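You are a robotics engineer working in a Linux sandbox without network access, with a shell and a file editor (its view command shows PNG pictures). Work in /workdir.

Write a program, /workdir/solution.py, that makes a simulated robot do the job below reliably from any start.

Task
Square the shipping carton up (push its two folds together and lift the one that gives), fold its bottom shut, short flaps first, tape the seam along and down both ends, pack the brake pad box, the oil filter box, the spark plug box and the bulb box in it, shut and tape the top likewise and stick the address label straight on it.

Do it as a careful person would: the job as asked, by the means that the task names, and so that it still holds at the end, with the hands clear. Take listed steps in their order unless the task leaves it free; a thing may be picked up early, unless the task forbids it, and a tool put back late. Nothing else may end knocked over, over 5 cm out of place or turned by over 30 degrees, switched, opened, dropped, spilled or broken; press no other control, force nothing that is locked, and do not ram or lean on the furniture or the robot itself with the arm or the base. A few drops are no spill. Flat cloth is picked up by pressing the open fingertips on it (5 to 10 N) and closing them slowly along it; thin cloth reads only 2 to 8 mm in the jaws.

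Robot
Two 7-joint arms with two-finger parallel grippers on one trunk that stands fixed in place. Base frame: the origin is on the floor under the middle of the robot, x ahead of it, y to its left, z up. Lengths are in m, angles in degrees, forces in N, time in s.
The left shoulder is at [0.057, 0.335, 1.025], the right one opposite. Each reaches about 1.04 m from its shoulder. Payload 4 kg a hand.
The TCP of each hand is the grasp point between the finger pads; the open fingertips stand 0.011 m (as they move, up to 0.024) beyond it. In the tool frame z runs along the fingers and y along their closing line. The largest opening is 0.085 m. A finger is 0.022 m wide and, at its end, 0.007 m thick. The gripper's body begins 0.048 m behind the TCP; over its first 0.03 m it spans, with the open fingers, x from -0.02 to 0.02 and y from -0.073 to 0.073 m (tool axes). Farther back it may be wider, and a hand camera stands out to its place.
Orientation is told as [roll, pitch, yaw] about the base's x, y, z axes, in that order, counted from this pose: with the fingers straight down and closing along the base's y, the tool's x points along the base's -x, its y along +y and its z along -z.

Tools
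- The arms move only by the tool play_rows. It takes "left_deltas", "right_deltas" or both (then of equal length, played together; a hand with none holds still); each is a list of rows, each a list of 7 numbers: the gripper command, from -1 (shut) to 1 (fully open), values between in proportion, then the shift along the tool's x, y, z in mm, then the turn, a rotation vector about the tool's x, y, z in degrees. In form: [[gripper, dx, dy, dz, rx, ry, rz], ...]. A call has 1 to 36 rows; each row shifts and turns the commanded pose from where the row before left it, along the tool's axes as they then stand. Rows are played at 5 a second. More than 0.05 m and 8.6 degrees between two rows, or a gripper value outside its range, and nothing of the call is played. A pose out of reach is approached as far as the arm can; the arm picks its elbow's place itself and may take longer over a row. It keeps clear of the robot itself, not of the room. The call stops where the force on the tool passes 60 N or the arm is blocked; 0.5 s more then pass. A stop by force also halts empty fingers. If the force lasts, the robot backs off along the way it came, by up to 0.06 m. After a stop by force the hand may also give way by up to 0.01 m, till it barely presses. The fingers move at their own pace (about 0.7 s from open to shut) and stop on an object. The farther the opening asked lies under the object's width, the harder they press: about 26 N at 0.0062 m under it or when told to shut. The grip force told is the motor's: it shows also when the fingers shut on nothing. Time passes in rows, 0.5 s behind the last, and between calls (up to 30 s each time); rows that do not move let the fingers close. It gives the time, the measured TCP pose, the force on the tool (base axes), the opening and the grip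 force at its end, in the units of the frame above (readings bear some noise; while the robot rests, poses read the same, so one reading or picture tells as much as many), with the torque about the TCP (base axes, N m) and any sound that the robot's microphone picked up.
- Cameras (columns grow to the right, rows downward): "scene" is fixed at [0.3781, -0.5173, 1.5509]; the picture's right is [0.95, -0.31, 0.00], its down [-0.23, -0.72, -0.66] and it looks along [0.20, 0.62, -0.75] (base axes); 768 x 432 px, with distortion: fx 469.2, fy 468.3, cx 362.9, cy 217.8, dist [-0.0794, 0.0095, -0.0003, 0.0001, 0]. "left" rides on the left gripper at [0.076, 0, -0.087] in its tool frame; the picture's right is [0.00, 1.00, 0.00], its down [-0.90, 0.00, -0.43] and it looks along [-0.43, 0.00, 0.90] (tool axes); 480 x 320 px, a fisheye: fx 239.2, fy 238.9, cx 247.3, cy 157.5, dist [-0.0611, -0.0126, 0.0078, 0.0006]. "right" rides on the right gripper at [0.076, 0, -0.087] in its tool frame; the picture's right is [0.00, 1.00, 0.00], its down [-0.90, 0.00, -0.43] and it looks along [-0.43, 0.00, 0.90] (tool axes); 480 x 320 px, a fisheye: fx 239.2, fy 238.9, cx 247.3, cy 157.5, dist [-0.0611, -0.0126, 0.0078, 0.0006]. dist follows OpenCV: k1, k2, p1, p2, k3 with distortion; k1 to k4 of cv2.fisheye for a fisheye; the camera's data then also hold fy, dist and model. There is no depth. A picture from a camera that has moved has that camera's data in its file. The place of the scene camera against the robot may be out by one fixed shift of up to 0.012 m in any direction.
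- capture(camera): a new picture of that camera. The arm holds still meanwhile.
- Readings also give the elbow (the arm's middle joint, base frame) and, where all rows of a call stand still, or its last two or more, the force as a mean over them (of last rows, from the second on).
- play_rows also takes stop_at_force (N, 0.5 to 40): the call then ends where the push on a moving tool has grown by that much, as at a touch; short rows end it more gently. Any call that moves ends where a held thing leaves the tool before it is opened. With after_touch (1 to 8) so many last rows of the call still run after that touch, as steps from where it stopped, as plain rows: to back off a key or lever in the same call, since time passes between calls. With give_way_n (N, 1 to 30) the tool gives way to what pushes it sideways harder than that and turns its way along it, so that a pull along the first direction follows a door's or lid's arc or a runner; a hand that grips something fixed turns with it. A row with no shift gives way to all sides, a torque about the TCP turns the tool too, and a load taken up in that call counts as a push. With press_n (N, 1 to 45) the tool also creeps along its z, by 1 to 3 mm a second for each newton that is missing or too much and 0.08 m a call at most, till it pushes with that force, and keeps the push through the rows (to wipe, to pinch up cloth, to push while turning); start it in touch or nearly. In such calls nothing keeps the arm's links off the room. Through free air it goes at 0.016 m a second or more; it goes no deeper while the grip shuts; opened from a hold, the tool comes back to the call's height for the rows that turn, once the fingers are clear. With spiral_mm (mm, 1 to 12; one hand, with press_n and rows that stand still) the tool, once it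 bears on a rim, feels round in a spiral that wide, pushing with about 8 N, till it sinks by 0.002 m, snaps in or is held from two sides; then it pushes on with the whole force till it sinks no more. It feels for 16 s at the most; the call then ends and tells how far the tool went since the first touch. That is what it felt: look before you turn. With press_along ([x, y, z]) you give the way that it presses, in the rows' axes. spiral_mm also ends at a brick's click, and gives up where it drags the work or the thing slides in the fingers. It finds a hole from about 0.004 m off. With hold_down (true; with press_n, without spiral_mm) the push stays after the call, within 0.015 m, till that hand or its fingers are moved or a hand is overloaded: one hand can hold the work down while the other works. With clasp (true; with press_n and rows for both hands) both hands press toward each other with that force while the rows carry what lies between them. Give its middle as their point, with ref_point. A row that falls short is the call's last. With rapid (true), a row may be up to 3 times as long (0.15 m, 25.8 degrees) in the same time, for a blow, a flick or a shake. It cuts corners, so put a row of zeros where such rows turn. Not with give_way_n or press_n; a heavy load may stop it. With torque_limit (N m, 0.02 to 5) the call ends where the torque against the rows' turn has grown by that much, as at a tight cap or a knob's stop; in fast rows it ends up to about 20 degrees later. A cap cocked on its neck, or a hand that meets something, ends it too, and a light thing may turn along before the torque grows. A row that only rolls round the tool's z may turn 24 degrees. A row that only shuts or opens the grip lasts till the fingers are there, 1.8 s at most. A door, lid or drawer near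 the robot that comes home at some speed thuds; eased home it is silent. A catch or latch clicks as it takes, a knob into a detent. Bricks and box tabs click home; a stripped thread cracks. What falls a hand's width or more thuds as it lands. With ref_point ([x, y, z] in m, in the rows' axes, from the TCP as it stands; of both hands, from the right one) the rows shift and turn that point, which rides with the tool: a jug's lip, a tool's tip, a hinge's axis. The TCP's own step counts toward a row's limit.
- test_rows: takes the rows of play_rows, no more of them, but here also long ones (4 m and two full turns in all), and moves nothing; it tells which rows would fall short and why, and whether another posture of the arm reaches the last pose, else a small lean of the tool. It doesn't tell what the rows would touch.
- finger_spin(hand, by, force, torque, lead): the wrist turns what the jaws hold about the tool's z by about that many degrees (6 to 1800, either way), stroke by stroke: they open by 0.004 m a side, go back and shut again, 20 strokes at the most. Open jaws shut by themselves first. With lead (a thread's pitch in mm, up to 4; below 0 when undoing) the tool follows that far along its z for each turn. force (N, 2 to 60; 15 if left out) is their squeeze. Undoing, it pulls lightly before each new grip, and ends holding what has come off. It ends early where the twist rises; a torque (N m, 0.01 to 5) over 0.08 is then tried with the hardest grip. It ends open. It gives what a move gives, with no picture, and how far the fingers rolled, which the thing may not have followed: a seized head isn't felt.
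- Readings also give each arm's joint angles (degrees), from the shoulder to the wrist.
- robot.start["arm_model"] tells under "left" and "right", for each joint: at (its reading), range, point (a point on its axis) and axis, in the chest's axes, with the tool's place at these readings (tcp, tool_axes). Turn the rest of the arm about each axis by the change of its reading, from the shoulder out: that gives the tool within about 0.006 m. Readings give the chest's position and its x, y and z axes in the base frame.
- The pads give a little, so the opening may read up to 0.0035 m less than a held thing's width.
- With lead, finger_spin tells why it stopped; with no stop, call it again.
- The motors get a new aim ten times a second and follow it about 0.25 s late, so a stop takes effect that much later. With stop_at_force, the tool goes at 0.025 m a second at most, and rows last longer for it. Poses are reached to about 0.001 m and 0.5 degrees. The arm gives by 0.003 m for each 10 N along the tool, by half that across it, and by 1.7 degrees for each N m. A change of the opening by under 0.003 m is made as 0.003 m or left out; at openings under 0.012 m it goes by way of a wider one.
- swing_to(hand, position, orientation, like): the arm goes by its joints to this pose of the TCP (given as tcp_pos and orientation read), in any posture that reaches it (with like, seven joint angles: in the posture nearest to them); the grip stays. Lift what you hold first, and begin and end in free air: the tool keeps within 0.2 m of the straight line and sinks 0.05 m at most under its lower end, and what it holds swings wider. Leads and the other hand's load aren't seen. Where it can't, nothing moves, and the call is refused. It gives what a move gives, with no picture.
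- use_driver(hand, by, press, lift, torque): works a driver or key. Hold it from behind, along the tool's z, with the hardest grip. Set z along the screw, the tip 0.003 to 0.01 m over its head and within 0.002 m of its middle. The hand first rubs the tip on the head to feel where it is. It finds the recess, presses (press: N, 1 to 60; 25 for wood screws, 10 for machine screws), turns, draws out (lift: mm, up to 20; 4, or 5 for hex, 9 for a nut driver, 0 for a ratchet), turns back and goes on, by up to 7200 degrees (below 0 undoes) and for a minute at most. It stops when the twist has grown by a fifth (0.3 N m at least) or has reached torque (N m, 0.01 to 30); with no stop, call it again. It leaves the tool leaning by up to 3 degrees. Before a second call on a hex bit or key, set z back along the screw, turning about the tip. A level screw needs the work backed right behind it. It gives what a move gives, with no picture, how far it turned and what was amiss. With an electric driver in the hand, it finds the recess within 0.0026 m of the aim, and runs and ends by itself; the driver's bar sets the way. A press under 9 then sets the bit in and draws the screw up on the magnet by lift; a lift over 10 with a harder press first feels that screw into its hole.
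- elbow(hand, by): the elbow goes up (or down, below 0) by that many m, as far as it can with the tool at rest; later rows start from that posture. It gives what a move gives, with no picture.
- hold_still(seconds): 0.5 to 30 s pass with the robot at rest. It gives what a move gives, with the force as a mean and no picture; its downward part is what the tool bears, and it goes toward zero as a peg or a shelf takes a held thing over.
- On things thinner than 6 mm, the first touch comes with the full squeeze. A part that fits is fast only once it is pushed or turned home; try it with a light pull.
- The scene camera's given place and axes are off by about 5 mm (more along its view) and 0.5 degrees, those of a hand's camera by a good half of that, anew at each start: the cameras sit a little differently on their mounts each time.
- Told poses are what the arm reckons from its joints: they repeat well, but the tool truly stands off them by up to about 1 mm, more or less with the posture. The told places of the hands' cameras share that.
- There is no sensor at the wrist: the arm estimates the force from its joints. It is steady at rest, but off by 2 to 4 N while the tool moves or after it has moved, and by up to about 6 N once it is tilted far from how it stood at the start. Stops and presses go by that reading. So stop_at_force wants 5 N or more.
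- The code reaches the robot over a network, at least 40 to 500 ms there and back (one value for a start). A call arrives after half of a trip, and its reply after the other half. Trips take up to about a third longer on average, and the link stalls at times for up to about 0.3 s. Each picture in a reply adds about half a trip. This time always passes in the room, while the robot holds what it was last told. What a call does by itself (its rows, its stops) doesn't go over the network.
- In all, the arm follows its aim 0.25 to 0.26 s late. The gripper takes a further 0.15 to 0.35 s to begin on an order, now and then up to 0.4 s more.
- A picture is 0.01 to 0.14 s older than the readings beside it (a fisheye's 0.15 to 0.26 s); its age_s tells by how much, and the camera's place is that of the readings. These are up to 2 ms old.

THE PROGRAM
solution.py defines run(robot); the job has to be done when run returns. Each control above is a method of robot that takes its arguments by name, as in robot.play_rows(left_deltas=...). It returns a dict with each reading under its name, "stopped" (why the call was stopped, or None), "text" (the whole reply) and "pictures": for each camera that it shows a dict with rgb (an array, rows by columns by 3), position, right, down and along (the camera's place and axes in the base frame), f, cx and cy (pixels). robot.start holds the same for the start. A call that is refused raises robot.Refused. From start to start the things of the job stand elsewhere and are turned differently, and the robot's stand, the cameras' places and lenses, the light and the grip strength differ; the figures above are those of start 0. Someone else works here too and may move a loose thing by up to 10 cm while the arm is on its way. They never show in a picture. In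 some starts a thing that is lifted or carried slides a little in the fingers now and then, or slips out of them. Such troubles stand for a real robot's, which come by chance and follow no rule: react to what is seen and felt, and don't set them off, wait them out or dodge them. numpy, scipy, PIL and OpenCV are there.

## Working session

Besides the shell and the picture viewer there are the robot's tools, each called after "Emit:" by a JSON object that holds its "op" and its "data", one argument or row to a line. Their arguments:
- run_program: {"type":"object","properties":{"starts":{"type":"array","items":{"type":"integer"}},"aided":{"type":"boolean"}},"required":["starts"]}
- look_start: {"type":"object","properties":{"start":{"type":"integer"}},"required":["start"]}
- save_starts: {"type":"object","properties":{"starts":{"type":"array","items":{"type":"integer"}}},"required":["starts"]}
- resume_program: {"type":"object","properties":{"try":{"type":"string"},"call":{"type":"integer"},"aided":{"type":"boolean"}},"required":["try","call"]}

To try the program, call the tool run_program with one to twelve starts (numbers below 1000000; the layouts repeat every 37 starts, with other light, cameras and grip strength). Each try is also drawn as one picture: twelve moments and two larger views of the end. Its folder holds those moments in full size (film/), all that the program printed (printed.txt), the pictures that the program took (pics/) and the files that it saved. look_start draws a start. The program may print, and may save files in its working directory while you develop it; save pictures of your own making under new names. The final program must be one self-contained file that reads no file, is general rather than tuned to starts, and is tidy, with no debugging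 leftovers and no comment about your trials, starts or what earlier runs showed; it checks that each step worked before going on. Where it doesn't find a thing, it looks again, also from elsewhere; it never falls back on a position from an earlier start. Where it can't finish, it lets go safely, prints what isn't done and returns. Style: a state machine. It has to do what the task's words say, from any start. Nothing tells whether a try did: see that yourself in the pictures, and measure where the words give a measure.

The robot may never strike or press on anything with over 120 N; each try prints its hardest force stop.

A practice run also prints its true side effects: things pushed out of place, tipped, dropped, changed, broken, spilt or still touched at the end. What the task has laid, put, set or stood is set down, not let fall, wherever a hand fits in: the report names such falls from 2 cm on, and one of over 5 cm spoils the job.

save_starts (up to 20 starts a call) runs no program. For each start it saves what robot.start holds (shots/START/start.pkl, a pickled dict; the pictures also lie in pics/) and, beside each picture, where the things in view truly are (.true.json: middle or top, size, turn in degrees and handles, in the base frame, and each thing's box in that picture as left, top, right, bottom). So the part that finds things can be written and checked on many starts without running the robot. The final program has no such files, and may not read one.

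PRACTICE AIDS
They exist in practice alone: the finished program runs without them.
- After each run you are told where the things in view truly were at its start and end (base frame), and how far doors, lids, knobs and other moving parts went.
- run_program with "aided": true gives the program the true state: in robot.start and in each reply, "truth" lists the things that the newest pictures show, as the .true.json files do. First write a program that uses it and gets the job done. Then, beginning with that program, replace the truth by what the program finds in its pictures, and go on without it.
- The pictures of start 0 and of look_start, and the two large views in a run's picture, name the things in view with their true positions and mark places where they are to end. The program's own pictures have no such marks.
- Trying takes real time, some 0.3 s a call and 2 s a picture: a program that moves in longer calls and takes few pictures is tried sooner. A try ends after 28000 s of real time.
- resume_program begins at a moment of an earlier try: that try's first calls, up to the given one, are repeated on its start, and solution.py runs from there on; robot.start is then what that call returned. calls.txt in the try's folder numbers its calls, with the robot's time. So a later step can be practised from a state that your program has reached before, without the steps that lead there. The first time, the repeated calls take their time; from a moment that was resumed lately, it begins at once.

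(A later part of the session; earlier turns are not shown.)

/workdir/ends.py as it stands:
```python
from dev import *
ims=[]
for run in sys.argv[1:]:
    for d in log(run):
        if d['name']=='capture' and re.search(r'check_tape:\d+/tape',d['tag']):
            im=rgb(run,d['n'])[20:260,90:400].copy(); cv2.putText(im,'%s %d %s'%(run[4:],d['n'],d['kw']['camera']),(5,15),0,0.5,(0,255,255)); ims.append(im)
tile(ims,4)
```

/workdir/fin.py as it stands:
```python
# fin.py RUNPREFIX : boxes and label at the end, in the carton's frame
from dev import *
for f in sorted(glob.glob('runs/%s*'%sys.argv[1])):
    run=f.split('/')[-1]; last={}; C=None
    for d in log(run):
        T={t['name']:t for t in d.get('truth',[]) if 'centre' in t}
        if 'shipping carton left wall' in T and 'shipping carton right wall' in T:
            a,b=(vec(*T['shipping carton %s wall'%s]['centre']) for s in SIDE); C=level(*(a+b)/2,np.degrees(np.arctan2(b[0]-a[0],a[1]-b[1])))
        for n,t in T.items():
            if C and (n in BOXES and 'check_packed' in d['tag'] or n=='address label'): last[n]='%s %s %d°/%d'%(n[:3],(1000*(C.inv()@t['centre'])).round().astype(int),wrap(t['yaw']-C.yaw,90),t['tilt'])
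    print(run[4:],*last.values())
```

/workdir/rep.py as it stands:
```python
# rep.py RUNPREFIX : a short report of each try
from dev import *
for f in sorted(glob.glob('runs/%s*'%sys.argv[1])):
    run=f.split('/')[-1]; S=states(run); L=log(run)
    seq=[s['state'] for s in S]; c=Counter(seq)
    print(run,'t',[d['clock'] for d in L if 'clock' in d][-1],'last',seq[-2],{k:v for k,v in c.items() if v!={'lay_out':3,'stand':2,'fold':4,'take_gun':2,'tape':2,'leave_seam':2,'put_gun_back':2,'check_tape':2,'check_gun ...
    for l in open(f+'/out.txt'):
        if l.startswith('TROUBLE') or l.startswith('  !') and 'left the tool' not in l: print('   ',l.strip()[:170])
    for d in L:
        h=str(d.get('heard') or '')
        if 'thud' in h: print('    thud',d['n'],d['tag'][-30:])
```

Emit:
{"op": "run_program", "data": {
  "starts": [100,101,102,103,104,105,106,107,108,109,110,111],
  "aided": true
}}

```text
start 100: the program ran to its end; ended at 1049 s after 430 calls; force stops 0; side effects: none; picture: runs/073_start100/film.png
truly, at the start (base frame, m): brake pad box middle [0.505, 0.242, 0.755], turned 26.0 degrees; shipping carton inside top [0.519, -0.003, 0.818], turned -96.0 degrees; oil filter box middle [0.514, 0.347, 0.764], turned -128.0 degrees; spark plug box middle [0.609, 0.184, 0.753], turned -67.0 degrees; bulb box middle [0.61, 0.342, 0.759], turned -102.0 degrees; address label middle [0.739, 0.279, 0.815], turned -93.0 degrees; shipping carton back wall middle [0.546, -0.157, 0.751], turned to 178.0 degrees (shut 90.0, open 0.0); shipping carton back bottom flap middle [0.46, -0.148, 0.751], turned to 0.0 degrees (shut 90.0, open 0.0); shipping carton right wall middle [0.542, -0.192, 0.744], turned to 2.0 degrees (shut 90.0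, open 0.0); shipping carton back top flap middle [0.632, -0.165, 0.751], turned to 0.0 degrees (shut 90.0, open 0.0); shipping carton right bottom flap middle [0.46, -0.183, 0.744], turned to -0.0 degrees (shut 90.0, open 0.0); shipping carton front bottom flap middle [0.475, 0.001, 0.742], turned to 0.0 degrees (shut 90.0, open 0.0); shipping carton left wall middle [0.564, 0.028, 0.748], turned to 2.0 degrees (shut 90.0, open 0.0); shipping carton right top flap middle [0.624, -0.2, 0.744], turned to -0.0 degrees (shut 90.0, open 0.0); shipping carton left bottom flap middle [0.482, 0.036, 0.748], turned to 0.0 degrees (shut 90.0, open 0.0); shipping carton front top flap middle [0.647, -0.016, 0.742], turned to 0.0 degrees (shut 90.0, open 0.0)
truly, at the end (base frame, m): shipping carton middle [0.624, -0.093, 0.79], turned -90.0 degrees; address label middle [0.587, -0.096, 0.84], turned 179.0 degrees; shipping carton front top flap middle [0.586, -0.093, 0.838], turned to 90.3 degrees (shut 90.0, open 0.0); shipping carton back top flap middle [0.509, -0.093, 0.838], turned to 90.2 degrees (shut 90.0, open 0.0); shipping carton right top flap middle [0.547, -0.167, 0.834], turned to 90.0 degrees (shut 90.0, open 0.0); shipping carton left top flap middle [0.548, -0.019, 0.834], turned to 90.0 degrees (shut 90.0, open 0.0); shipping carton back wall middle [0.47, -0.093, 0.79], turned to 90.1 degrees (shut 90.0, open 0.0); shipping carton right wall middle [0.547, -0.205, 0.79], turned to 89.9 degrees (shut 90.0, open 0.0); red tape gun middle [0.65, -0.4, 0.769], turned 21.0 degrees; green work shorts middle [0.951, -0.115, 0.77], its own corners (two of the hem, then the upper outer ends) [[0.902, -0.106, 0.741], [0.906, -0.218, 0.741], [1.024, -0.239, 0.744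], [1.048, -0.098, 0.743]], the middle of its top edge [0.974, -0.196, 0.741], 19% lying open
truly, parts that move: shipping carton back wall turns from 90 (shut) to 0 (open) degrees: 178 at the start, 46.7 to 178 on the way, 90.1 at the end; shipping carton back bottom flap turns from 90 (shut) to 0 (open) degrees: 0 at the start, 0 to 90.3 on the way, 90 at the end; shipping carton right wall turns from 90 (shut) to 0 (open) degrees: 2 at the start, 2 to 133.3 on the way, 89.9 at the end; shipping carton back top flap turns from 90 (shut) to 0 (open) degrees: 0 at the start, -1.5 to 90.3 on the way, 90.2 at the end; shipping carton right bottom flap turns from 90 (shut) to 0 (open) degrees: -0 at the start, -0 to 96.5 on the way, 89.7 at the end; shipping carton front bottom flap turns from 90 (shut) to 0 (open) degrees: 0 at the start, 0 to 90.3 on the way, 90 at the end; shipping carton left wall turns from 90 (shut) to 0 (open) degrees: 2 at the start, 2 to 133.3 on the way, 89.9 at the end; shipping carton right top flap turns from 90 (shut) to 0 (open) degrees: -0 at the start, -0 to 93.9 on the way, 90 at the end

start 101: the program ran to its end; ended at 1081 s after 515 calls; force stops 0; side effects: none; picture: runs/073_start101/film.png
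truly, at the start (base frame, m): brake pad box middle [0.503, 0.173, 0.755], turned -166.0 degrees; shipping carton inside top [0.572, 0.01, 0.818], turned -90.0 degrees; oil filter box middle [0.507, 0.302, 0.764], turned -110.0 degrees; spark plug box middle [0.626, 0.233, 0.753], turned -80.0 degrees; bulb box middle [0.611, 0.362, 0.759], turned -93.0 degrees; address label middle [0.753, 0.24, 0.815], turned -104.0 degrees; shipping carton back bottom flap middle [0.528, -0.14, 0.751], turned to 0.0 degrees (shut 90.0, open 0.0); shipping carton right bottom flap middle [0.532, -0.175, 0.744], turned to -0.0 degrees (shut 90.0, open 0.0); shipping carton front bottom flap middle [0.528, 0.01, 0.742], turned to 0.0 degrees (shut 90.0, open 0.0); shipping carton left bottom flap middle [0.532, 0.045, 0.748], turned to 0.0 degrees (shut 90.0, open 0.0); shipping carton back wall middle [0.614, -0.14, 0.751], turned to 178.0 degrees (shut 90.0, open 0.0); shipping carton right wall middle [0.614, -0.175, 0.744], turned to 2.0 degrees (shut 90.0, open 0.0); shipping carton left wall middle [0.615, 0.045, 0.748], turned to 2.0 degrees (shut 90.0, open 0.0); label feeder middle [0.756, 0.239, 0.777], turned -104.0 degrees; shipping carton back top flap middle [0.701, -0.14, 0.751], turned to 0.0 degrees (shut 90.0, open 0.0); shipping carton right top flap middle [0.697, -0.175, 0.744], turned to -0.0 degrees (shut 90.0, open 0.0)
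truly, at the end (base frame, m): shipping carton middle [0.625, -0.127, 0.79], turned -90.0 degrees; address label middle [0.588, -0.128, 0.84], turned -179.0 degrees; shipping carton front top flap middle [0.587, -0.127, 0.838], turned to 90.3 degrees (shut 90.0, open 0.0); shipping carton back top flap middle [0.51, -0.126, 0.838], turned to 90.2 degrees (shut 90.0, open 0.0); shipping carton right top flap middle [0.548, -0.2, 0.834], turned to 90.0 degrees (shut 90.0, open 0.0); shipping carton left top flap middle [0.549, -0.053, 0.834], turned to 90.0 degrees (shut 90.0, open 0.0); shipping carton back wall middle [0.472, -0.126, 0.79], turned to 89.8 degrees (shut 90.0, open 0.0); shipping carton right wall middle [0.548, -0.238, 0.79], turned to 90.2 degrees (shut 90.0, open 0.0); shipping carton left wall middle [0.549, -0.014, 0.79], turned to 90.2 degrees (shut 90.0, open 0.0); red tape gun middle [0.653, -0.445, 0.769], turned -11.0 degrees; green work shorts middle [0.951, -0.116, 0.77], its own corners (two of the hem, then the upper outer ends) [[0.902, -0.107, 0.741], [0.906, -0.218, 0.741], [1.024, -0.239, 0.744], [1.048, -0.098, 0.743]], the middle of its top edge [0.974, -0.196, 0.741], 19% lying open
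truly, parts that move: shipping carton back bottom flap turns from 90 (shut) to 0 (open) degrees: 0 at the start, 0 to 90.3 on the way, 90 at the end; shipping carton right bottom flap turns from 90 (shut) to 0 (open) degrees: -0 at the start, -0 to 92.9 on the way, 89.7 at the end; shipping carton front bottom flap turns from 90 (shut) to 0 (open) degrees: 0 at the start, 0 to 90.3 on the way, 90 at the end; shipping carton left bottom flap turns from 90 (shut) to 0 (open) degrees: 0 at the start, 0 to 104.4 on the way, 89.7 at the end; shipping carton back wall turns from 90 (shut) to 0 (open) degrees: 178 at the start, 47.4 to 178 on the way, 89.8 at the end; shipping carton right wall turns from 90 (shut) to 0 (open) degrees: 2 at the start, 2 to 132.6 on the way, 90.2 at the end; shipping carton left wall turns from 90 (shut) to 0 (open) degrees: 2 at the start, 2 to 132.6 on the way, 90.2 at the end; shipping carton back top flap turns from 90 (shut) to 0 (open) degrees: 0 at the start, -1.2 to 90.3 on the way, 90.2 at the end

start 102: the program ran to its end; ended at 833 s after 414 calls; force stops 0; side effects: none; picture: runs/073_start102/film.png
truly, at the start (base frame, m): brake pad box middle [0.509, 0.227, 0.755], turned 32.0 degrees; shipping carton inside top [0.542, 0.047, 0.818], turned -99.0 degrees; oil filter box middle [0.511, 0.351, 0.764], turned -87.0 degrees; spark plug box middle [0.621, 0.249, 0.753], turned 178.0 degrees; bulb box middle [0.604, 0.378, 0.759], turned -73.0 degrees; address label middle [0.771, 0.236, 0.815], turned -75.0 degrees; shipping carton back bottom flap middle [0.475, -0.094, 0.751], turned to 0.0 degrees (shut 90.0, open 0.0); shipping carton right bottom flap middle [0.473, -0.129, 0.744],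 turned to -0.0 degrees (shut 90.0, open 0.0); shipping carton back wall middle [0.56, -0.107, 0.751], turned to 178.0 degrees (shut 90.0, open 0.0); shipping carton front bottom flap middle [0.498, 0.054, 0.742], turned to 0.0 degrees (shut 90.0, open 0.0); shipping carton right wall middle [0.555, -0.142, 0.744], turned to 2.0 degrees (shut 90.0, open 0.0); shipping carton left bottom flap middle [0.508, 0.088, 0.748], turned to 0.0 degrees (shut 90.0, open 0.0)
truly, at the end (base frame, m): shipping carton middle [0.624, -0.061, 0.79], turned -90.0 degrees; address label middle [0.587, -0.064, 0.84], turned 179.0 degrees; shipping carton front top flap middle [0.586, -0.061, 0.838], turned to 90.3 degrees (shut 90.0, open 0.0); shipping carton back top flap middle [0.509, -0.061, 0.838], turned to 90.2 degrees (shut 90.0, open 0.0); shipping carton left top flap middle [0.548, 0.013, 0.834], turned to 90.0 degrees (shut 90.0, open 0.0); shipping carton right top flap middle [0.547, -0.135, 0.834], turned to 90.0 degrees (shut 90.0, open 0.0); shipping carton back wall middle [0.47, -0.061, 0.79], turned to 90.3 degrees (shut 90.0, open 0.0); shipping carton right wall middle [0.547, -0.173, 0.79], turned to 89.7 degrees (shut 90.0, open 0.0); red tape gun middle [0.72, -0.338, 0.769], turned -14.0 degrees; label feeder middle [0.761, 0.234, 0.777], turned -76.0 degrees; green work shorts middle [0.951, -0.116, 0.77], its own corners (two of the hem, then the upper outer ends) [[0.902, -0.107, 0.741], [0.906, -0.218, 0.741], [1.024, -0.239, 0.744], [1.048, -0.098, 0.743]], the middle of its top edge [0.974, -0.196, 0.741], 19% lying open
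truly, parts that move: shipping carton back bottom flap turns from 90 (shut) to 0 (open) degrees: 0 at the start, 0 to 90.3 on the way, 90 at the end; shipping carton right bottom flap turns from 90 (shut) to 0 (open) degrees: -0 at the start, -0 to 95.5 on the way, 89.7 at the end; shipping carton back wall turns from 90 (shut) to 0 (open) degrees: 178 at the start, 47 to 178 on the way, 90.3 at the end; shipping carton front bottom flap turns from 90 (shut) to 0 (open) degrees: 0 at the start, 0 to 90.3 on the way, 90 at the end; shipping carton right wall turns from 90 (shut) to 0 (open) degrees: 2 at the start, 2 to 133 on the way, 89.7 at the end; shipping carton left bottom flap turns from 90 (shut) to 0 (open) degrees: 0 at the start, 0 to 104.9 on the way, 89.7 at the end; shipping carton right top flap turns from 90 (shut) to 0 (open) degrees: -0 at the start, -0 to 98.4 on the way, 90 at the end; shipping carton back top flap turns from 90 (shut) to 0 (open) degrees: 0 at the start, -0.4 to 90.3 on the way, 90.2 at the end

start 103: the program ran to its end; ended at 1027 s after 413 calls; force stops 0; side effects: none; picture: runs/073_start103/film.png
truly, at the start (base frame, m): shipping carton middle [0.615, 0.01, 0.742], turned -90.0 degrees; brake pad box middle [0.482, 0.182, 0.755], turned 145.0 degrees; shipping carton inside top [0.572, 0.01, 0.818], turned -90.0 degrees; oil filter box middle [0.51, 0.315, 0.764], turned -113.0 degrees; spark plug box middle [0.594, 0.219, 0.753], turned -141.0 degrees; bulb box middle [0.601, 0.337, 0.759], turned -75.0 degrees; address label middle [0.771, 0.219, 0.815], turned -115.0 degrees; shipping carton back bottom flap middle [0.528, -0.14, 0.751], turned to 0.0 degrees (shut 90.0, open 0.0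); shipping carton right bottom flap middle [0.532, -0.175, 0.744], turned to -0.0 degrees (shut 90.0, open 0.0); shipping carton front bottom flap middle [0.528, 0.01, 0.742], turned to 0.0 degrees (shut 90.0, open 0.0); shipping carton back wall middle [0.614, -0.14, 0.751], turned to 178.0 degrees (shut 90.0, open 0.0); shipping carton left bottom flap middle [0.532, 0.045, 0.748], turned to 0.0 degrees (shut 90.0, open 0.0); shipping carton right wall middle [0.614, -0.175, 0.744], turned to 2.0 degrees (shut 90.0, open 0.0); shipping carton left wall middle [0.615, 0.045, 0.748], turned to 2.0 degrees (shut 90.0, open 0.0); shipping carton back top flap middle [0.701, -0.14, 0.751], turned to 0.0 degrees (shut 90.0, open 0.0); shipping carton right top flap middle [0.697, -0.175, 0.744], turned to -0.0 degrees (shut 90.0, open 0.0)
truly, at the end (base frame, m): shipping carton middle [0.616, -0.078, 0.79], turned -91.0 degrees; address label middle [0.58, -0.079, 0.84], turned 180.0 degrees; shipping carton front top flap middle [0.578, -0.077, 0.838], turned to 90.3 degrees (shut 90.0, open 0.0); shipping carton back top flap middle [0.501, -0.077, 0.838], turned to 90.2 degrees (shut 90.0, open 0.0); shipping carton left top flap middle [0.54, -0.003, 0.834], turned to 90.0 degrees (shut 90.0, open 0.0); shipping carton right top flap middle [0.539, -0.151, 0.834], turned to 90.0 degrees (shut 90.0, open 0.0); shipping carton back wall middle [0.463, -0.076, 0.79], turned to 90.2 degrees (shut 90.0, open 0.0); shipping carton left wall middle [0.541, 0.035, 0.79], turned to 89.8 degrees (shut 90.0, open 0.0); shipping carton right wall middle [0.538, -0.189, 0.79], turned to 89.8 degrees (shut 90.0, open 0.0); red tape gun middle [0.638, -0.367, 0.769], turned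 27.0 degrees; label feeder middle [0.761, 0.221, 0.777], turned -116.0 degrees
truly, parts that move: shipping carton back bottom flap turns from 90 (shut) to 0 (open) degrees: 0 at the start, 0 to 90.3 on the way, 90 at the end; shipping carton right bottom flap turns from 90 (shut) to 0 (open) degrees: -0 at the start, -0 to 94.6 on the way, 89.7 at the end; shipping carton front bottom flap turns from 90 (shut) to 0 (open) degrees: 0 at the start, 0 to 90.3 on the way, 90 at the end; shipping carton back wall turns from 90 (shut) to 0 (open) degrees: 178 at the start, 47.1 to 178 on the way, 90.2 at the end; shipping carton left bottom flap turns from 90 (shut) to 0 (open) degrees: 0 at the start, 0 to 104.5 on the way, 89.7 at the end; shipping carton right wall turns from 90 (shut) to 0 (open) degrees: 2 at the start, 2 to 132.9 on the way, 89.8 at the end; shipping carton left wall turns from 90 (shut) to 0 (open) degrees: 2 at the start, 2 to 132.9 on the way, 89.8 at the end; shipping carton back top flap turns from 90 (shut) to 0 (open) degrees: 0 at the start, -1.2 to 90.3 on the way, 90.2 at the end

start 104: the program ran to its end; ended at 837 s after 413 calls; force stops 0; side effects: none; picture: runs/073_start104/film.png
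truly, at the start (base frame, m): brake pad box middle [0.535, 0.204, 0.755], turned 104.0 degrees; shipping carton inside top [0.524, -0.011, 0.818], turned -96.0 degrees; oil filter box middle [0.522, 0.326, 0.764], turned -78.0 degrees; spark plug box middle [0.62, 0.171, 0.753], turned -87.0 degrees; bulb box middle [0.61, 0.339, 0.759], turned -80.0 degrees; address label middle [0.759, 0.27, 0.815], turned -116.0 degrees; shipping carton back bottom flap middle [0.465, -0.156, 0.751], turned to 0.0 degrees (shut 90.0, open 0.0); shipping carton front bottom flap middle [0.48, -0.007, 0.742], turned to 0.0 degrees (shut 90.0, open 0.0); shipping carton right bottom flap middle [0.465, -0.191, 0.744], turned to -0.0 degrees (shut 90.0, open 0.0); shipping carton back wall middle [0.551, -0.164, 0.751], turned to 178.0 degrees (shut 90.0, open 0.0); shipping carton left bottom flap middle [0.487, 0.028, 0.748], turned to 0.0 degrees (shut 90.0, open 0.0); shipping carton right wall middle [0.547, -0.199, 0.744], turned to 2.0 degrees (shut 90.0, open 0.0); shipping carton left wall middle [0.57, 0.02, 0.748], turned to 2.0 degrees (shut 90.0, open 0.0); shipping carton back top flap middle [0.637, -0.173, 0.751], turned to 0.0 degrees (shut 90.0, open 0.0); shipping carton right top flap middle [0.629, -0.208, 0.744], turned to -0.0 degrees (shut 90.0, open 0.0); shipping carton front top flap middle [0.652, -0.024, 0.742], turned to 0.0 degrees (shut 90.0, open 0.0)
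truly, at the end (base frame, m): shipping carton middle [0.62, -0.115, 0.79], turned -91.0 degrees; address label middle [0.584, -0.115, 0.84], turned 178.0 degrees; shipping carton front top flap middle [0.582, -0.114, 0.838], turned to 90.3 degrees (shut 90.0, open 0.0); shipping carton back top flap middle [0.505, -0.111, 0.838], turned to 90.2 degrees (shut 90.0, open 0.0); shipping carton right top flap middle [0.542, -0.186, 0.834], turned to 90.0 degrees (shut 90.0, open 0.0); shipping carton left top flap middle [0.545, -0.039, 0.834], turned to 90.0 degrees (shut 90.0, open 0.0); shipping carton back wall middle [0.467, -0.11, 0.79], turned to 90.0 degrees (shut 90.0, open 0.0); shipping carton right wall middle [0.541, -0.224, 0.79], turned to 90.0 degrees (shut 90.0, open 0.0); shipping carton left wall middle [0.546, -0.001, 0.79], turned to 90.0 degrees (shut 90.0, open 0.0); red tape gun middle [0.646, -0.413, 0.769], turned -3.0 degrees; green work shorts middle [0.951, -0.116, 0.77], its own corners (two of the hem, then the upper outer ends) [[0.902, -0.107, 0.741], [0.906, -0.218, 0.741], [1.024, -0.239, 0.744], [1.048, -0.098, 0.743]], the middle of its top edge [0.974, -0.196, 0.741], 19% lying open
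truly, parts that move: shipping carton back bottom flap turns from 90 (shut) to 0 (open) degrees: 0 at the start, 0 to 90.3 on the way, 90 at the end; shipping carton front bottom flap turns from 90 (shut) to 0 (open) degrees: 0 at the start, 0 to 90.3 on the way, 90 at the end; shipping carton right bottom flap turns from 90 (shut) to 0 (open) degrees: -0 at the start, -0 to 95.1 on the way, 89.7 at the end; shipping carton back wall turns from 90 (shut) to 0 (open) degrees: 178 at the start, 46.8 to 178 on the way, 90 at the end; shipping carton left bottom flap turns from 90 (shut) to 0 (open) degrees: 0 at the start, 0 to 104.2 on the way, 89.7 at the end; shipping carton right wall turns from 90 (shut) to 0 (open) degrees: 2 at the start, 2 to 133.2 on the way, 90 at the end; shipping carton left wall turns from 90 (shut) to 0 (open) degrees: 2 at the start, 2 to 133.2 on the way, 90 at the end; shipping carton back top flap turns from 90 (shut) to 0 (open) degrees: 0 at the start, -1.5 to 90.3 on the way, 90.2 at the end

start 105: the program ran to its end; ended at 904 s after 418 calls; force stops 0; side effects: none; picture: runs/073_start105/film.png
truly, at the start (base frame, m): shipping carton middle [0.615, 0.01, 0.742], turned -90.0 degrees; brake pad box middle [0.482, 0.241, 0.755], turned -22.0 degrees; shipping carton inside top [0.572, 0.01, 0.818], turned -90.0 degrees; oil filter box middle [0.52, 0.335, 0.764], turned -102.0 degrees; spark plug box middle [0.591, 0.231, 0.753], turned -73.0 degrees; bulb box middle [0.61, 0.335, 0.759], turned -81.0 degrees; address label middle [0.762, 0.255, 0.815], turned -90.0 degrees; shipping carton front bottom flap middle [0.528, 0.01, 0.742], turned to 0.0 degrees (shut 90.0, open 0.0); shipping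 carton back bottom flap middle [0.528, -0.14, 0.751], turned to 0.0 degrees (shut 90.0, open 0.0); shipping carton left bottom flap middle [0.532, 0.045, 0.748], turned to 0.0 degrees (shut 90.0, open 0.0); shipping carton right bottom flap middle [0.532, -0.175, 0.744], turned to -0.0 degrees (shut 90.0, open 0.0); label feeder middle [0.765, 0.255, 0.777], turned -90.0 degrees; shipping carton left wall middle [0.615, 0.045, 0.748], turned to 2.0 degrees (shut 90.0, open 0.0); shipping carton back wall middle [0.614, -0.14, 0.751], turned to 178.0 degrees (shut 90.0, open 0.0); shipping carton right wall middle [0.614, -0.175, 0.744], turned to 2.0 degrees (shut 90.0, open 0.0)
truly, at the end (base frame, m): shipping carton middle [0.623, -0.075, 0.79], turned -90.0 degrees; address label middle [0.587, -0.076, 0.84], turned 178.0 degrees; shipping carton front top flap middle [0.585, -0.074, 0.838], turned to 90.3 degrees (shut 90.0, open 0.0); shipping carton back top flap middle [0.507, -0.074, 0.838], turned to 90.2 degrees (shut 90.0, open 0.0); shipping carton right top flap middle [0.546, -0.148, 0.834], turned to 90.0 degrees (shut 90.0, open 0.0); shipping carton left top flap middle [0.547, -0.001, 0.834], turned to 90.0 degrees (shut 90.0, open 0.0); shipping carton back wall middle [0.469, -0.074, 0.79], turned to 90.2 degrees (shut 90.0, open 0.0); shipping carton right wall middle [0.545, -0.186, 0.79], turned to 89.8 degrees (shut 90.0, open 0.0); shipping carton left wall middle [0.547, 0.038, 0.79], turned to 89.8 degrees (shut 90.0, open 0.0); red tape gun middle [0.644, -0.395, 0.769], turned 0.0 degrees; label feeder middle [0.75, 0.255, 0.777], turned -90.0 degrees; green work shorts middle [0.951, -0.116, 0.77], its own corners (two of the hem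, then the upper outer ends) [[0.902, -0.107, 0.741], [0.906, -0.218, 0.741], [1.024, -0.239, 0.744], [1.048, -0.098, 0.743]], the middle of its top edge [0.974, -0.196, 0.741], 19% lying open
truly, parts that move: shipping carton front bottom flap turns from 90 (shut) to 0 (open) degrees: 0 at the start, 0 to 90.3 on the way, 90 at the end; shipping carton back bottom flap turns from 90 (shut) to 0 (open) degrees: 0 at the start, 0 to 90.3 on the way, 90 at the end; shipping carton left bottom flap turns from 90 (shut) to 0 (open) degrees: 0 at the start, 0 to 104.1 on the way, 89.7 at the end; shipping carton right bottom flap turns from 90 (shut) to 0 (open) degrees: -0 at the start, -0 to 94.8 on the way, 89.7 at the end; shipping carton left wall turns from 90 (shut) to 0 (open) degrees: 2 at the start, 2 to 133 on the way, 89.8 at the end; shipping carton back wall turns from 90 (shut) to 0 (open) degrees: 178 at the start, 47 to 178 on the way, 90.2 at the end; shipping carton right wall turns from 90 (shut) to 0 (open) degrees: 2 at the start, 2 to 133 on the way, 89.8 at the end; shipping carton left top flap turns from 90 (shut) to 0 (open) degrees: 0 at the start, 0 to 108.9 on the way, 90 at the end

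start 106: the program ran to its end; ended at 1035 s after 417 calls; force stops 0; side effects: none; picture: runs/073_start106/film.png
truly, at the start (base frame, m): brake pad box middle [0.64, 0.22, 0.755], turned 91.0 degrees; shipping carton inside top [0.649, 0.027, 0.818], turned -100.0 degrees; oil filter box middle [0.615, 0.332, 0.764], turned -112.0 degrees; spark plug box middle [0.722, 0.204, 0.753], turned -71.0 degrees; bulb box middle [0.719, 0.377, 0.759], turned -81.0 degrees; address label middle [0.861, 0.202, 0.815], turned -108.0 degrees; shipping carton back bottom flap middle [0.58, -0.113, 0.751], turned to 0.0 degrees (shut 90.0, open 0.0); shipping carton right bottom flap middle [0.577, -0.148, 0.744], turned to -0.0 degrees (shut 90.0, open 0.0); shipping carton back wall middle [0.665, -0.128, 0.751], turned to 178.0 degrees (shut 90.0, open 0.0); shipping carton front bottom flap middle [0.606, 0.035, 0.742], turned to 0.0 degrees (shut 90.0, open 0.0); shipping carton right wall middle [0.658, -0.163, 0.744], turned to 2.0 degrees (shut 90.0, open 0.0); shipping carton left bottom flap middle [0.616, 0.069, 0.748], turned to 0.0 degrees (shut 90.0, open 0.0); door middle [0.101, 0.522, 0.999], turned to 0.0 degrees (shut 0.0, open 100.0); shipping carton left wall middle [0.697, 0.054, 0.748], turned to 2.0 degrees (shut 90.0, open 0.0); shipping carton back top flap middle [0.75, -0.143, 0.751], turned to 0.0 degrees (shut 90.0, open 0.0); shipping carton right top flap middle [0.74, -0.177, 0.744], turned to -0.0 degrees (shut 90.0, open 0.0)
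truly, at the end (base frame, m): shipping carton middle [0.712, -0.099, 0.79], turned -90.0 degrees; address label middle [0.676, -0.1, 0.84], turned -179.0 degrees; shipping carton front top flap middle [0.674, -0.099, 0.838], turned to 90.3 degrees (shut 90.0, open 0.0); shipping carton back top flap middle [0.597, -0.098, 0.838], turned to 90.2 degrees (shut 90.0, open 0.0); shipping carton left top flap middle [0.636, -0.025, 0.834], turned to 90.0 degrees (shut 90.0, open 0.0); shipping carton right top flap middle [0.635, -0.172, 0.834], turned to 90.0 degrees (shut 90.0, open 0.0); shipping carton back wall middle [0.558, -0.098, 0.79], turned to 90.2 degrees (shut 90.0, open 0.0); shipping carton left wall middle [0.636, 0.013, 0.79], turned to 89.8 degrees (shut 90.0, open 0.0); shipping carton right wall middle [0.634, -0.21, 0.79], turned to 89.8 degrees (shut 90.0, open 0.0); red tape gun middle [0.732, -0.392, 0.769], turned 9.0 degrees; label feeder middle [0.851, 0.205, 0.777], turned -107.0 degrees
truly, parts that move: shipping carton back bottom flap turns from 90 (shut) to 0 (open) degrees: 0 at the start, 0 to 90.3 on the way, 90 at the end; shipping carton right bottom flap turns from 90 (shut) to 0 (open) degrees: -0 at the start, -0 to 91.7 on the way, 89.7 at the end; shipping carton back wall turns from 90 (shut) to 0 (open) degrees: 178 at the start, 46.9 to 178 on the way, 90.2 at the end; shipping carton front bottom flap turns from 90 (shut) to 0 (open) degrees: 0 at the start, 0 to 90.3 on the way, 90 at the end; shipping carton right wall turns from 90 (shut) to 0 (open) degrees: 2 at the start, 2 to 133.1 on the way, 89.8 at the end; shipping carton left bottom flap turns from 90 (shut) to 0 (open) degrees: 0 at the start, 0 to 104.4 on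 the way, 89.7 at the end; door turns from 0 (shut) to 100 (open) degrees: 0 at the start, 0 to 0 on the way, 0 at the end; shipping carton left wall turns from 90 (shut) to 0 (open) degrees: 2 at the start, 2 to 133.1 on the way, 89.8 at the end

start 107: the program ran to its end; ended at 913 s after 443 calls; force stops 0; side effects: none; picture: runs/073_start107/film.png
truly, at the start (base frame, m): brake pad box middle [0.514, 0.267, 0.755], turned 1.0 degrees; shipping carton inside top [0.546, 0.106, 0.818], turned -102.0 degrees; oil filter box middle [0.499, 0.373, 0.764], turned -76.0 degrees; spark plug box middle [0.627, 0.279, 0.753], turned 176.0 degrees; bulb box middle [0.604, 0.383, 0.759], turned -113.0 degrees; address label middle [0.76, 0.315, 0.815], turned -72.0 degrees; shipping carton back bottom flap middle [0.472, -0.032, 0.751], turned to 0.0 degrees (shut 90.0, open 0.0); shipping carton right bottom flap middle [0.469, -0.067, 0.744], turned to -0.0 degrees (shut 90.0, open 0.0); shipping carton front bottom flap middle [0.502, 0.115, 0.742], turned to 0.0 degrees (shut 90.0, open 0.0); shipping carton back wall middle [0.557, -0.049, 0.751], turned to 178.0 degrees (shut 90.0, open 0.0); shipping carton right wall middle [0.55, -0.084, 0.744], turned to 2.0 degrees (shut 90.0, open 0.0); shipping carton left bottom flap middle [0.513, 0.149, 0.748], turned to 0.0 degrees (shut 90.0, open 0.0); shipping carton left wall middle [0.594, 0.132, 0.748], turned to 2.0 degrees (shut 90.0, open 0.0); shipping carton back top flap middle [0.641, -0.066, 0.751], turned to 0.0 degrees (shut 90.0, open 0.0); shipping carton right top flap middle [0.63, -0.1, 0.744], turned to -0.0 degrees (shut 90.0, open 0.0); shipping carton front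 top flap middle [0.671, 0.081, 0.742], turned to 0.0 degrees (shut 90.0, open 0.0)
truly, at the end (base frame, m): shipping carton middle [0.62, -0.002, 0.79], turned -90.0 degrees; address label middle [0.582, -0.005, 0.84], turned 180.0 degrees; shipping carton front top flap middle [0.581, -0.002, 0.838], turned to 90.3 degrees (shut 90.0, open 0.0); shipping carton back top flap middle [0.504, -0.002, 0.838], turned to 90.2 degrees (shut 90.0, open 0.0); shipping carton left top flap middle [0.543, 0.072, 0.834], turned to 90.0 degrees (shut 90.0, open 0.0); shipping carton right top flap middle [0.543, -0.075, 0.834], turned to 90.0 degrees (shut 90.0, open 0.0); shipping carton back wall middle [0.466, -0.002, 0.79], turned to 90.2 degrees (shut 90.0, open 0.0); shipping carton left wall middle [0.543, 0.11, 0.79], turned to 89.8 degrees (shut 90.0, open 0.0); shipping carton right wall middle [0.542, -0.113, 0.79], turned to 89.8 degrees (shut 90.0, open 0.0); red tape gun middle [0.713, -0.307, 0.769], turned 3.0 degrees; label feeder middle [0.75, 0.312, 0.777], turned -73.0 degrees
truly, parts that move: shipping carton back bottom flap turns from 90 (shut) to 0 (open) degrees: 0 at the start, 0 to 90.3 on the way, 90 at the end; shipping carton right bottom flap turns from 90 (shut) to 0 (open) degrees: -0 at the start, -0 to 94.9 on the way, 89.7 at the end; shipping carton front bottom flap turns from 90 (shut) to 0 (open) degrees: 0 at the start, 0 to 90.3 on the way, 90 at the end; shipping carton back wall turns from 90 (shut) to 0 (open) degrees: 178 at the start, 46.8 to 178 on the way, 90.2 at the end; shipping carton right wall turns from 90 (shut) to 0 (open) degrees: 2 at the start, 2 to 133.2 on the way, 89.8 at the end; shipping carton left bottom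 flap turns from 90 (shut) to 0 (open) degrees: 0 at the start, 0 to 104.6 on the way, 89.7 at the end; shipping carton left wall turns from 90 (shut) to 0 (open) degrees: 2 at the start, 2 to 133.2 on the way, 89.8 at the end; shipping carton back top flap turns from 90 (shut) to 0 (open) degrees: 0 at the start, -0.3 to 90.3 on the way, 90.2 at the end
take_box: the oil filter box is not where it was

start 108: the program ran to its end; ended at 1016 s after 425 calls; force stops 0; side effects: none; picture: runs/073_start108/film.png
truly, at the start (base frame, m): brake pad box middle [0.525, 0.227, 0.755], turned -92.0 degrees; shipping carton inside top [0.546, 0.048, 0.818], turned -98.0 degrees; oil filter box middle [0.502, 0.343, 0.764], turned -75.0 degrees; spark plug box middle [0.62, 0.237, 0.753], turned 160.0 degrees; bulb box middle [0.596, 0.377, 0.759], turned -75.0 degrees; address label middle [0.77, 0.284, 0.815], turned -84.0 degrees; shipping carton back bottom flap middle [0.481, -0.094, 0.751], turned to 0.0 degrees (shut 90.0, open 0.0); shipping carton right bottom flap middle [0.48, -0.13, 0.744], turned to -0.0 degrees (shut 90.0, open 0.0); shipping carton back wall middle [0.566, -0.107, 0.751], turned to 178.0 degrees (shut 90.0, open 0.0); shipping carton right wall middle [0.561, -0.142, 0.744], turned to 2.0 degrees (shut 90.0, open 0.0); shipping carton front bottom flap middle [0.502, 0.054, 0.742], turned to 0.0 degrees (shut 90.0, open 0.0); shipping carton left bottom flap middle [0.511, 0.088, 0.748], turned to 0.0 degrees (shut 90.0, open 0.0); shipping carton back top flap middle [0.652, -0.119, 0.751], turned to 0.0 degrees (shut 90.0, open 0.0); shipping carton left wall middle [0.593, 0.077, 0.748], turned to 2.0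 degrees (shut 90.0, open 0.0); shipping carton front top flap middle [0.673, 0.03, 0.742], turned to 0.0 degrees (shut 90.0, open 0.0); shipping carton left top flap middle [0.674, 0.065, 0.748], turned to 0.0 degrees (shut 90.0, open 0.0)
truly, at the end (base frame, m): shipping carton middle [0.616, -0.043, 0.79], turned -91.0 degrees; address label middle [0.578, -0.047, 0.84], turned 179.0 degrees; shipping carton front top flap middle [0.578, -0.043, 0.838], turned to 90.3 degrees (shut 90.0, open 0.0); shipping carton back top flap middle [0.501, -0.042, 0.838], turned to 90.2 degrees (shut 90.0, open 0.0); shipping carton right top flap middle [0.538, -0.116, 0.834], turned to 90.0 degrees (shut 90.0, open 0.0); shipping carton left top flap middle [0.541, 0.031, 0.834], turned to 90.0 degrees (shut 90.0, open 0.0); shipping carton back wall middle [0.463, -0.042, 0.79], turned to 90.4 degrees (shut 90.0, open 0.0); shipping carton right wall middle [0.538, -0.154, 0.79], turned to 89.6 degrees (shut 90.0, open 0.0); shipping carton left wall middle [0.541, 0.069, 0.79], turned to 89.6 degrees (shut 90.0, open 0.0); red tape gun middle [0.649, -0.332, 0.769], turned 7.0 degrees; label feeder middle [0.759, 0.283, 0.777], turned -85.0 degrees
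truly, parts that move: shipping carton back bottom flap turns from 90 (shut) to 0 (open) degrees: 0 at the start, 0 to 90.3 on the way, 90 at the end; shipping carton right bottom flap turns from 90 (shut) to 0 (open) degrees: -0 at the start, -0 to 94.6 on the way, 89.7 at the end; shipping carton back wall turns from 90 (shut) to 0 (open) degrees: 178 at the start, 47.3 to 178 on the way, 90.4 at the end; shipping carton right wall turns from 90 (shut) to 0 (open) degrees: 2 at the start, 2 to 132.7 on the way, 89.6 at the end; shipping carton front bottom flap turns from 90 (shut) to 0 (open) degrees: 0 at the start, 0 to 90.3 on the way, 90 at the end; shipping carton left bottom flap turns from 90 (shut) to 0 (open) degrees: 0 at the start, 0 to 104.5 on the way, 89.7 at the end; shipping carton back top flap turns from 90 (shut) to 0 (open) degrees: 0 at the start, -0.5 to 90.3 on the way, 90.2 at the end; shipping carton left wall turns from 90 (shut) to 0 (open) degrees: 2 at the start, 2 to 132.7 on the way, 89.6 at the end
take_box: the brake pad box slipped out of the fingers

start 109: the program ran to its end; ended at 879 s after 436 calls; force stops 0; side effects: none; picture: runs/073_start109/film.png
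truly, at the start (base frame, m): brake pad box middle [0.497, 0.213, 0.755], turned -27.0 degrees; shipping carton inside top [0.572, 0.01, 0.818], turned -90.0 degrees; oil filter box middle [0.525, 0.326, 0.764], turned -104.0 degrees; spark plug box middle [0.609, 0.19, 0.753], turned 81.0 degrees; bulb box middle [0.599, 0.313, 0.759], turned -98.0 degrees; address label middle [0.743, 0.211, 0.815], turned -107.0 degrees; shipping carton back bottom flap middle [0.528, -0.14, 0.751], turned to 0.0 degrees (shut 90.0, open 0.0); shipping carton left bottom flap middle [0.532, 0.045, 0.748], turned to 0.0 degrees (shut 90.0, open 0.0); shipping carton front bottom flap middle [0.528, 0.01, 0.742], turned to 0.0 degrees (shut 90.0, open 0.0); shipping carton right bottom flap middle [0.532, -0.175, 0.744], turned to -0.0 degrees (shut 90.0, open 0.0); label feeder middle [0.746, 0.21, 0.777], turned -107.0 degrees; shipping carton left wall middle [0.615, 0.045, 0.748], turned to 2.0 degrees (shut 90.0, open 0.0); shipping carton back wall middle [0.614, -0.14, 0.751], turned to 178.0 degrees (shut 90.0, open 0.0); shipping carton right wall middle [0.614, -0.175, 0.744], turned to 2.0 degrees (shut 90.0, open 0.0); shipping carton left top flap middle [0.697, 0.045, 0.748], turned to 0.0 degrees (shut 90.0, open 0.0); shipping carton back top flap middle [0.701, -0.14, 0.751], turned to 0.0 degrees (shut 90.0, open 0.0)
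truly, at the end (base frame, m): shipping carton middle [0.618, -0.125, 0.79], turned -91.0 degrees; address label middle [0.583, -0.125, 0.84], turned 178.0 degrees; shipping carton front top flap middle [0.58, -0.124, 0.838], turned to 90.3 degrees (shut 90.0, open 0.0); shipping carton back top flap middle [0.503, -0.122, 0.838], turned to 90.2 degrees (shut 90.0, open 0.0); shipping carton right top flap middle [0.54, -0.197, 0.834], turned to 90.0 degrees (shut 90.0, open 0.0); shipping carton left top flap middle [0.543, -0.05, 0.834], turned to 90.0 degrees (shut 90.0, open 0.0); shipping carton back wall middle [0.465, -0.122, 0.79], turned to 90.1 degrees (shut 90.0, open 0.0); shipping carton right wall middle [0.539, -0.235, 0.79], turned to 89.9 degrees (shut 90.0, open 0.0); shipping carton left wall middle [0.544, -0.011, 0.79], turned to 89.9 degrees (shut 90.0, open 0.0); red tape gun middle [0.65, -0.436, 0.769], turned -14.0 degrees; label feeder middle [0.731, 0.214, 0.777], turned -108.0 degrees; green work shorts middle [0.951, -0.116, 0.77], its own corners (two of the hem, then the upper outer ends) [[0.902, -0.107, 0.741], [0.906, -0.218, 0.741], [1.024, -0.239, 0.744], [1.048, -0.098, 0.743]], the middle of its top edge [0.974, -0.196, 0.741], 19% lying open
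truly, parts that move: shipping carton back bottom flap turns from 90 (shut) to 0 (open) degrees: 0 at the start, 0 to 90.3 on the way, 90 at the end; shipping carton left bottom flap turns from 90 (shut) to 0 (open) degrees: 0 at the start, 0 to 104.3 on the way, 89.7 at the end; shipping carton front bottom flap turns from 90 (shut) to 0 (open) degrees: 0 at the start, 0 to 90.3 on the way, 90 at the end; shipping carton right bottom flap turns from 90 (shut) to 0 (open) degrees: -0 at the start, -0 to 94.3 on the way, 89.7 at the end; shipping carton left wall turns from 90 (shut) to 0 (open) degrees: 2 at the start, 2 to 132.1 on the way, 89.9 at the end; shipping carton back wall turns from 90 (shut) to 0 (open) degrees: 178 at the start, 47.9 to 178 on the way, 90.1 at the end; shipping carton right wall turns from 90 (shut) to 0 (open) degrees: 2 at the start, 2 to 132.1 on the way, 89.9 at the end; shipping carton left top flap turns from 90 (shut) to 0 (open) degrees: 0 at the start, 0 to 108.7 on the way, 90 at the end

start 110: the program ran to its end; ended at 989 s after 440 calls; force stops 0; side effects: none; picture: runs/073_start110/film.png
truly, at the start (base frame, m): brake pad box middle [0.486, 0.195, 0.755], turned -101.0 degrees; shipping carton inside top [0.531, 0.018, 0.818], turned -94.0 degrees; oil filter box middle [0.536, 0.305, 0.764], turned -102.0 degrees; spark plug box middle [0.582, 0.203, 0.753], turned -176.0 degrees; bulb box middle [0.617, 0.34, 0.759], turned -81.0 degrees; address label middle [0.742, 0.281, 0.815], turned -100.0 degrees; shipping carton back bottom flap middle [0.476, -0.128, 0.751], turned to 0.0 degrees (shut 90.0, open 0.0); shipping carton right bottom flap middle [0.477, -0.163, 0.744],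 turned to -0.0 degrees (shut 90.0, open 0.0); shipping carton back wall middle [0.562, -0.134, 0.751], turned to 178.0 degrees (shut 90.0, open 0.0); shipping carton front bottom flap middle [0.487, 0.021, 0.742], turned to 0.0 degrees (shut 90.0, open 0.0); shipping carton right wall middle [0.56, -0.17, 0.744], turned to 2.0 degrees (shut 90.0, open 0.0); shipping carton left bottom flap middle [0.493, 0.056, 0.748], turned to 0.0 degrees (shut 90.0, open 0.0); shipping carton left wall middle [0.576, 0.05, 0.748], turned to 2.0 degrees (shut 90.0, open 0.0); shipping carton back top flap middle [0.648, -0.141, 0.751], turned to 0.0 degrees (shut 90.0, open 0.0); shipping carton right top flap middle [0.642, -0.175, 0.744], turned to -0.0 degrees (shut 90.0, open 0.0); shipping carton front top flap middle [0.659, 0.009, 0.742], turned to 0.0 degrees (shut 90.0, open 0.0)
truly, at the end (base frame, m): shipping carton middle [0.622, -0.069, 0.79], turned -91.0 degrees; address label middle [0.585, -0.073, 0.84], turned 178.0 degrees; shipping carton front top flap middle [0.584, -0.068, 0.838], turned to 90.3 degrees (shut 90.0, open 0.0); shipping carton back top flap middle [0.507, -0.067, 0.838], turned to 90.2 degrees (shut 90.0, open 0.0); shipping carton right top flap middle [0.544, -0.141, 0.834], turned to 90.0 degrees (shut 90.0, open 0.0); shipping carton left top flap middle [0.547, 0.006, 0.834], turned to 90.0 degrees (shut 90.0, open 0.0); shipping carton back wall middle [0.468, -0.067, 0.79], turned to 90.2 degrees (shut 90.0, open 0.0); shipping carton right wall middle [0.543, -0.18, 0.79], turned to 89.8 degrees (shut 90.0, open 0.0); shipping carton left wall middle [0.547, 0.044, 0.79], turned to 89.8 degrees (shut 90.0, open 0.0); red tape gun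 middle [0.675, -0.356, 0.769], turned 24.0 degrees; label feeder middle [0.732, 0.282, 0.777], turned -101.0 degrees; green work shorts middle [0.951, -0.116, 0.77], its own corners (two of the hem, then the upper outer ends) [[0.902, -0.107, 0.741], [0.906, -0.218, 0.741], [1.024, -0.239, 0.744], [1.048, -0.098, 0.743]], the middle of its top edge [0.974, -0.196, 0.741], 19% lying open
truly, parts that move: shipping carton back bottom flap turns from 90 (shut) to 0 (open) degrees: 0 at the start, 0 to 90.3 on the way, 90 at the end; shipping carton right bottom flap turns from 90 (shut) to 0 (open) degrees: -0 at the start, -0 to 92.1 on the way, 89.7 at the end; shipping carton back wall turns from 90 (shut) to 0 (open) degrees: 178 at the start, 46.5 to 178 on the way, 90.2 at the end; shipping carton front bottom flap turns from 90 (shut) to 0 (open) degrees: 0 at the start, 0 to 90.3 on the way, 90 at the end; shipping carton right wall turns from 90 (shut) to 0 (open) degrees: 2 at the start, 2 to 133.5 on the way, 89.8 at the end; shipping carton left bottom flap turns from 90 (shut) to 0 (open) degrees: 0 at the start, 0 to 104.2 on the way, 89.7 at the end; shipping carton left wall turns from 90 (shut) to 0 (open) degrees: 2 at the start, 2 to 133.5 on the way, 89.8 at the end; shipping carton back top flap turns from 90 (shut) to 0 (open) degrees: 0 at the start, -1 to 90.3 on the way, 90.2 at the end
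take_box: the spark plug box slipped out of the fingers

start 111: the program ran to its end; ended at 1028 s after 436 calls; force stops 0; side effects: none; picture: runs/073_start111/film.png
truly, at the start (base frame, m): brake pad box middle [0.487, 0.212, 0.755], turned -76.0 degrees; shipping carton inside top [0.568, 0.023, 0.818], turned -88.0 degrees; oil filter box middle [0.533, 0.332, 0.764], turned -80.0 degrees; spark plug box middle [0.593, 0.217, 0.753], turned -47.0 degrees; bulb box middle [0.612, 0.365, 0.759], turned -68.0 degrees; address label middle [0.765, 0.247, 0.815], turned -91.0 degrees; shipping carton back bottom flap middle [0.529, -0.129, 0.751], turned to 0.0 degrees (shut 90.0, open 0.0); shipping carton front bottom flap middle [0.523, 0.021, 0.742], turned to 0.0 degrees (shut 90.0, open 0.0); shipping carton left bottom flap middle [0.526, 0.056, 0.748], turned to 0.0 degrees (shut 90.0, open 0.0); shipping carton right bottom flap middle [0.534, -0.163, 0.744], turned to -0.0 degrees (shut 90.0, open 0.0); shipping carton back wall middle [0.615, -0.125, 0.751], turned to 178.0 degrees (shut 90.0, open 0.0); shipping carton left wall middle [0.608, 0.059, 0.748], turned to 2.0 degrees (shut 90.0, open 0.0); shipping carton right wall middle [0.616, -0.161, 0.744], turned to 2.0 degrees (shut 90.0, open 0.0)
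truly, at the end (base frame, m): shipping carton middle [0.618, -0.099, 0.79], turned -91.0 degrees; address label middle [0.58, -0.1, 0.84], turned 179.0 degrees; shipping carton front top flap middle [0.579, -0.099, 0.838], turned to 90.3 degrees (shut 90.0, open 0.0); shipping carton back top flap middle [0.502, -0.098, 0.838], turned to 90.2 degrees (shut 90.0, open 0.0); shipping carton left top flap middle [0.541, -0.025, 0.834], turned to 90.0 degrees (shut 90.0, open 0.0); shipping carton right top flap middle [0.54, -0.172, 0.834], turned to 90.0 degrees (shut 90.0, open 0.0); shipping carton back wall middle [0.464, -0.098, 0.79], turned to 90.1 degrees (shut 90.0, open 0.0); shipping carton right wall middle [0.54, -0.21, 0.79], turned to 89.9 degrees (shut 90.0, open 0.0); red tape gun middle [0.627, -0.417, 0.769], turned -5.0 degrees; label feeder middle [0.753, 0.247, 0.777], turned -91.0 degrees; green work shorts middle [0.951, -0.116, 0.77], its own corners (two of the hem, then the upper outer ends) [[0.902, -0.107, 0.741], [0.906, -0.218, 0.741], [1.024, -0.239, 0.744], [1.048, -0.098, 0.743]], the middle of its top edge [0.974, -0.196, 0.741], 19% lying open
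truly, parts that move: shipping carton back bottom flap turns from 90 (shut) to 0 (open) degrees: 0 at the start, 0 to 90.3 on the way, 90 at the end; shipping carton front bottom flap turns from 90 (shut) to 0 (open) degrees: 0 at the start, 0 to 90.3 on the way, 90 at the end; shipping carton left bottom flap turns from 90 (shut) to 0 (open) degrees: 0 at the start, 0 to 104.9 on the way, 89.7 at the end; shipping carton right bottom flap turns from 90 (shut) to 0 (open) degrees: -0 at the start, -0 to 95.5 on the way, 89.7 at the end; shipping carton back wall turns from 90 (shut) to 0 (open) degrees: 178 at the start, 47.3 to 178 on the way, 90.1 at the end; shipping carton left wall turns from 90 (shut) to 0 (open) degrees: 2 at the start, 2 to 132.7 on the way, 89.9 at the end; shipping carton right wall turns from 90 (shut) to 0 (open) degrees: 2 at the start, 2 to 132.7 on the way, 89.9 at the end; shipping carton left top flap turns from 90 (shut) to 0 (open) degrees: 0 at the start, 0 to 108.5 on the way, 90 at the end
take_box: the oil filter box is not where it was
```

```bash
cd /workdir && cp -r src old/src_073; python3 rep.py 073; python3 fin.py 073; python3 ends.py 073_start100 073_start101 073_start109 073_start110
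```

```text
073_start100 t 1048.6 last check_label {'take_box': 5}
073_start101 t 1080.2 last check_label {'take_gun': 3, 'tape': 3, 'leave_seam': 3, 'put_gun_back': 3, 'check_gun': 3, 'check_tape': 3, 'take_box': 5}
073_start102 t 833.3 last check_label {}
073_start103 t 1025.5 last check_label {}
073_start104 t 836.6 last check_label {}
073_start105 t 904.0 last check_label {}
073_start106 t 1033.7 last check_label {}
073_start107 t 912.6 last check_label {'take_box': 5}
    TROUBLE 257 the oil filter box is not where it was [('take_box', 1592), ('close_in', 1273), ('expect', 1218)]
073_start108 t 1015.0 last check_label {'lay_out': 2, 'take_box': 5}
    TROUBLE 267 the brake pad box slipped out of the fingers [('take_box', 1594), ('move', 336), ('play', 355)]
    thud 267 :1718/state:1798/take_box:1594
073_start109 t 879.1 last check_label {'take_box': 5}
073_start110 t 988.6 last check_label {'lay_out': 2, 'take_box': 6}
    ! 197 work:1718/state:1798/pack_box:1617  row 6 (left hand): the force on the tool changed by as much as was asked; the commanded pose now lies on the row's line, as far 
    TROUBLE 219 the spark plug box slipped out of the fingers [('take_box', 1594), ('move', 336), ('play', 355)]
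073_start111 t 1027.1 last check_label {'take_box': 5}
    TROUBLE 229 the oil filter box is not where it was [('take_box', 1592), ('close_in', 1273), ('expect', 1218)]
start100 add [40 -3 50] 0°/0 bra [ 26  52 -28] -1°/0 oil [-30 -17 -20] 2°/5 spa [-41  57 -30] 0°/0 bul [ 33 -67 -24] 0°/0
start101 add [40 -2 50] 1°/0 bra [ 29  55 -28] 0°/0 oil [-29 -17 -20] 1°/5 spa [-40  59 -30] 0°/0 bul [ 33 -67 -24] 0°/0
start102 add [40 -3 50] 0°/0 bra [ 28  56 -28] -1°/0 oil [-34 -17 -20] 1°/5 spa [-39  60 -30] -1°/0 bul [ 31 -68 -24] 0°/0
start103 add [41 -1 50] 0°/0 bra [ 29  57 -28] 0°/0 oil [-29 -15 -20] 2°/4 spa [-39  58 -30] 0°/0 bul [ 32 -67 -24] 0°/0
start104 add [41 -2 50] 0°/0 bra [ 26  57 -28] -2°/0 oil [-33 -17 -20] 0°/5 spa [-40  60 -30] -1°/0 bul [ 33 -65 -24] -1°/0
start105 add [41 -2 50] -1°/0 bra [ 27  57 -28] 0°/0 oil [-32 -16 -20] 1°/4 spa [-39  59 -30] 0°/0 bul [ 33 -66 -24] 0°/0
start106 add [41 -1 50] 1°/0 bra [ 27  58 -28] -1°/0 oil [-30 -15 -20] 0°/4 spa [-40  61 -30] 0°/0 bul [ 31 -65 -24] 0°/0
start107 add [40 -3 50] 0°/0 bra [ 28  60 -28] 0°/0 oil [-30 -15 -20] 1°/4 spa [-38  61 -30] 0°/0 bul [ 33 -65 -24] 0°/0
start108 add [39 -4 50] 0°/0 bra [ 27  57 -28] 0°/0 oil [-31 -14 -20] 1°/4 spa [-38  57 -30] 0°/0 bul [ 30 -67 -24] 0°/0
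start109 add [42 -1 50] 0°/0 bra [ 26  56 -28] -1°/0 oil [-32 -16 -20] 1°/4 spa [-40  58 -30] 0°/0 bul [ 31 -66 -24] 0°/0
start110 add [40 -4 50] 0°/0 bra [ 26  55 -28] 0°/0 oil [-32 -17 -20] 0°/5 spa [-39  57 -30] 0°/0 bul [ 30 -66 -24] 0°/0
start111 add [39 -1 50] 0°/0 bra [ 28  57 -28] 0°/0 oil [-34 -14 -20] 1°/4 spa [-39  59 -30] 0°/0 bul [ 31 -63 -24] 0°/0
```

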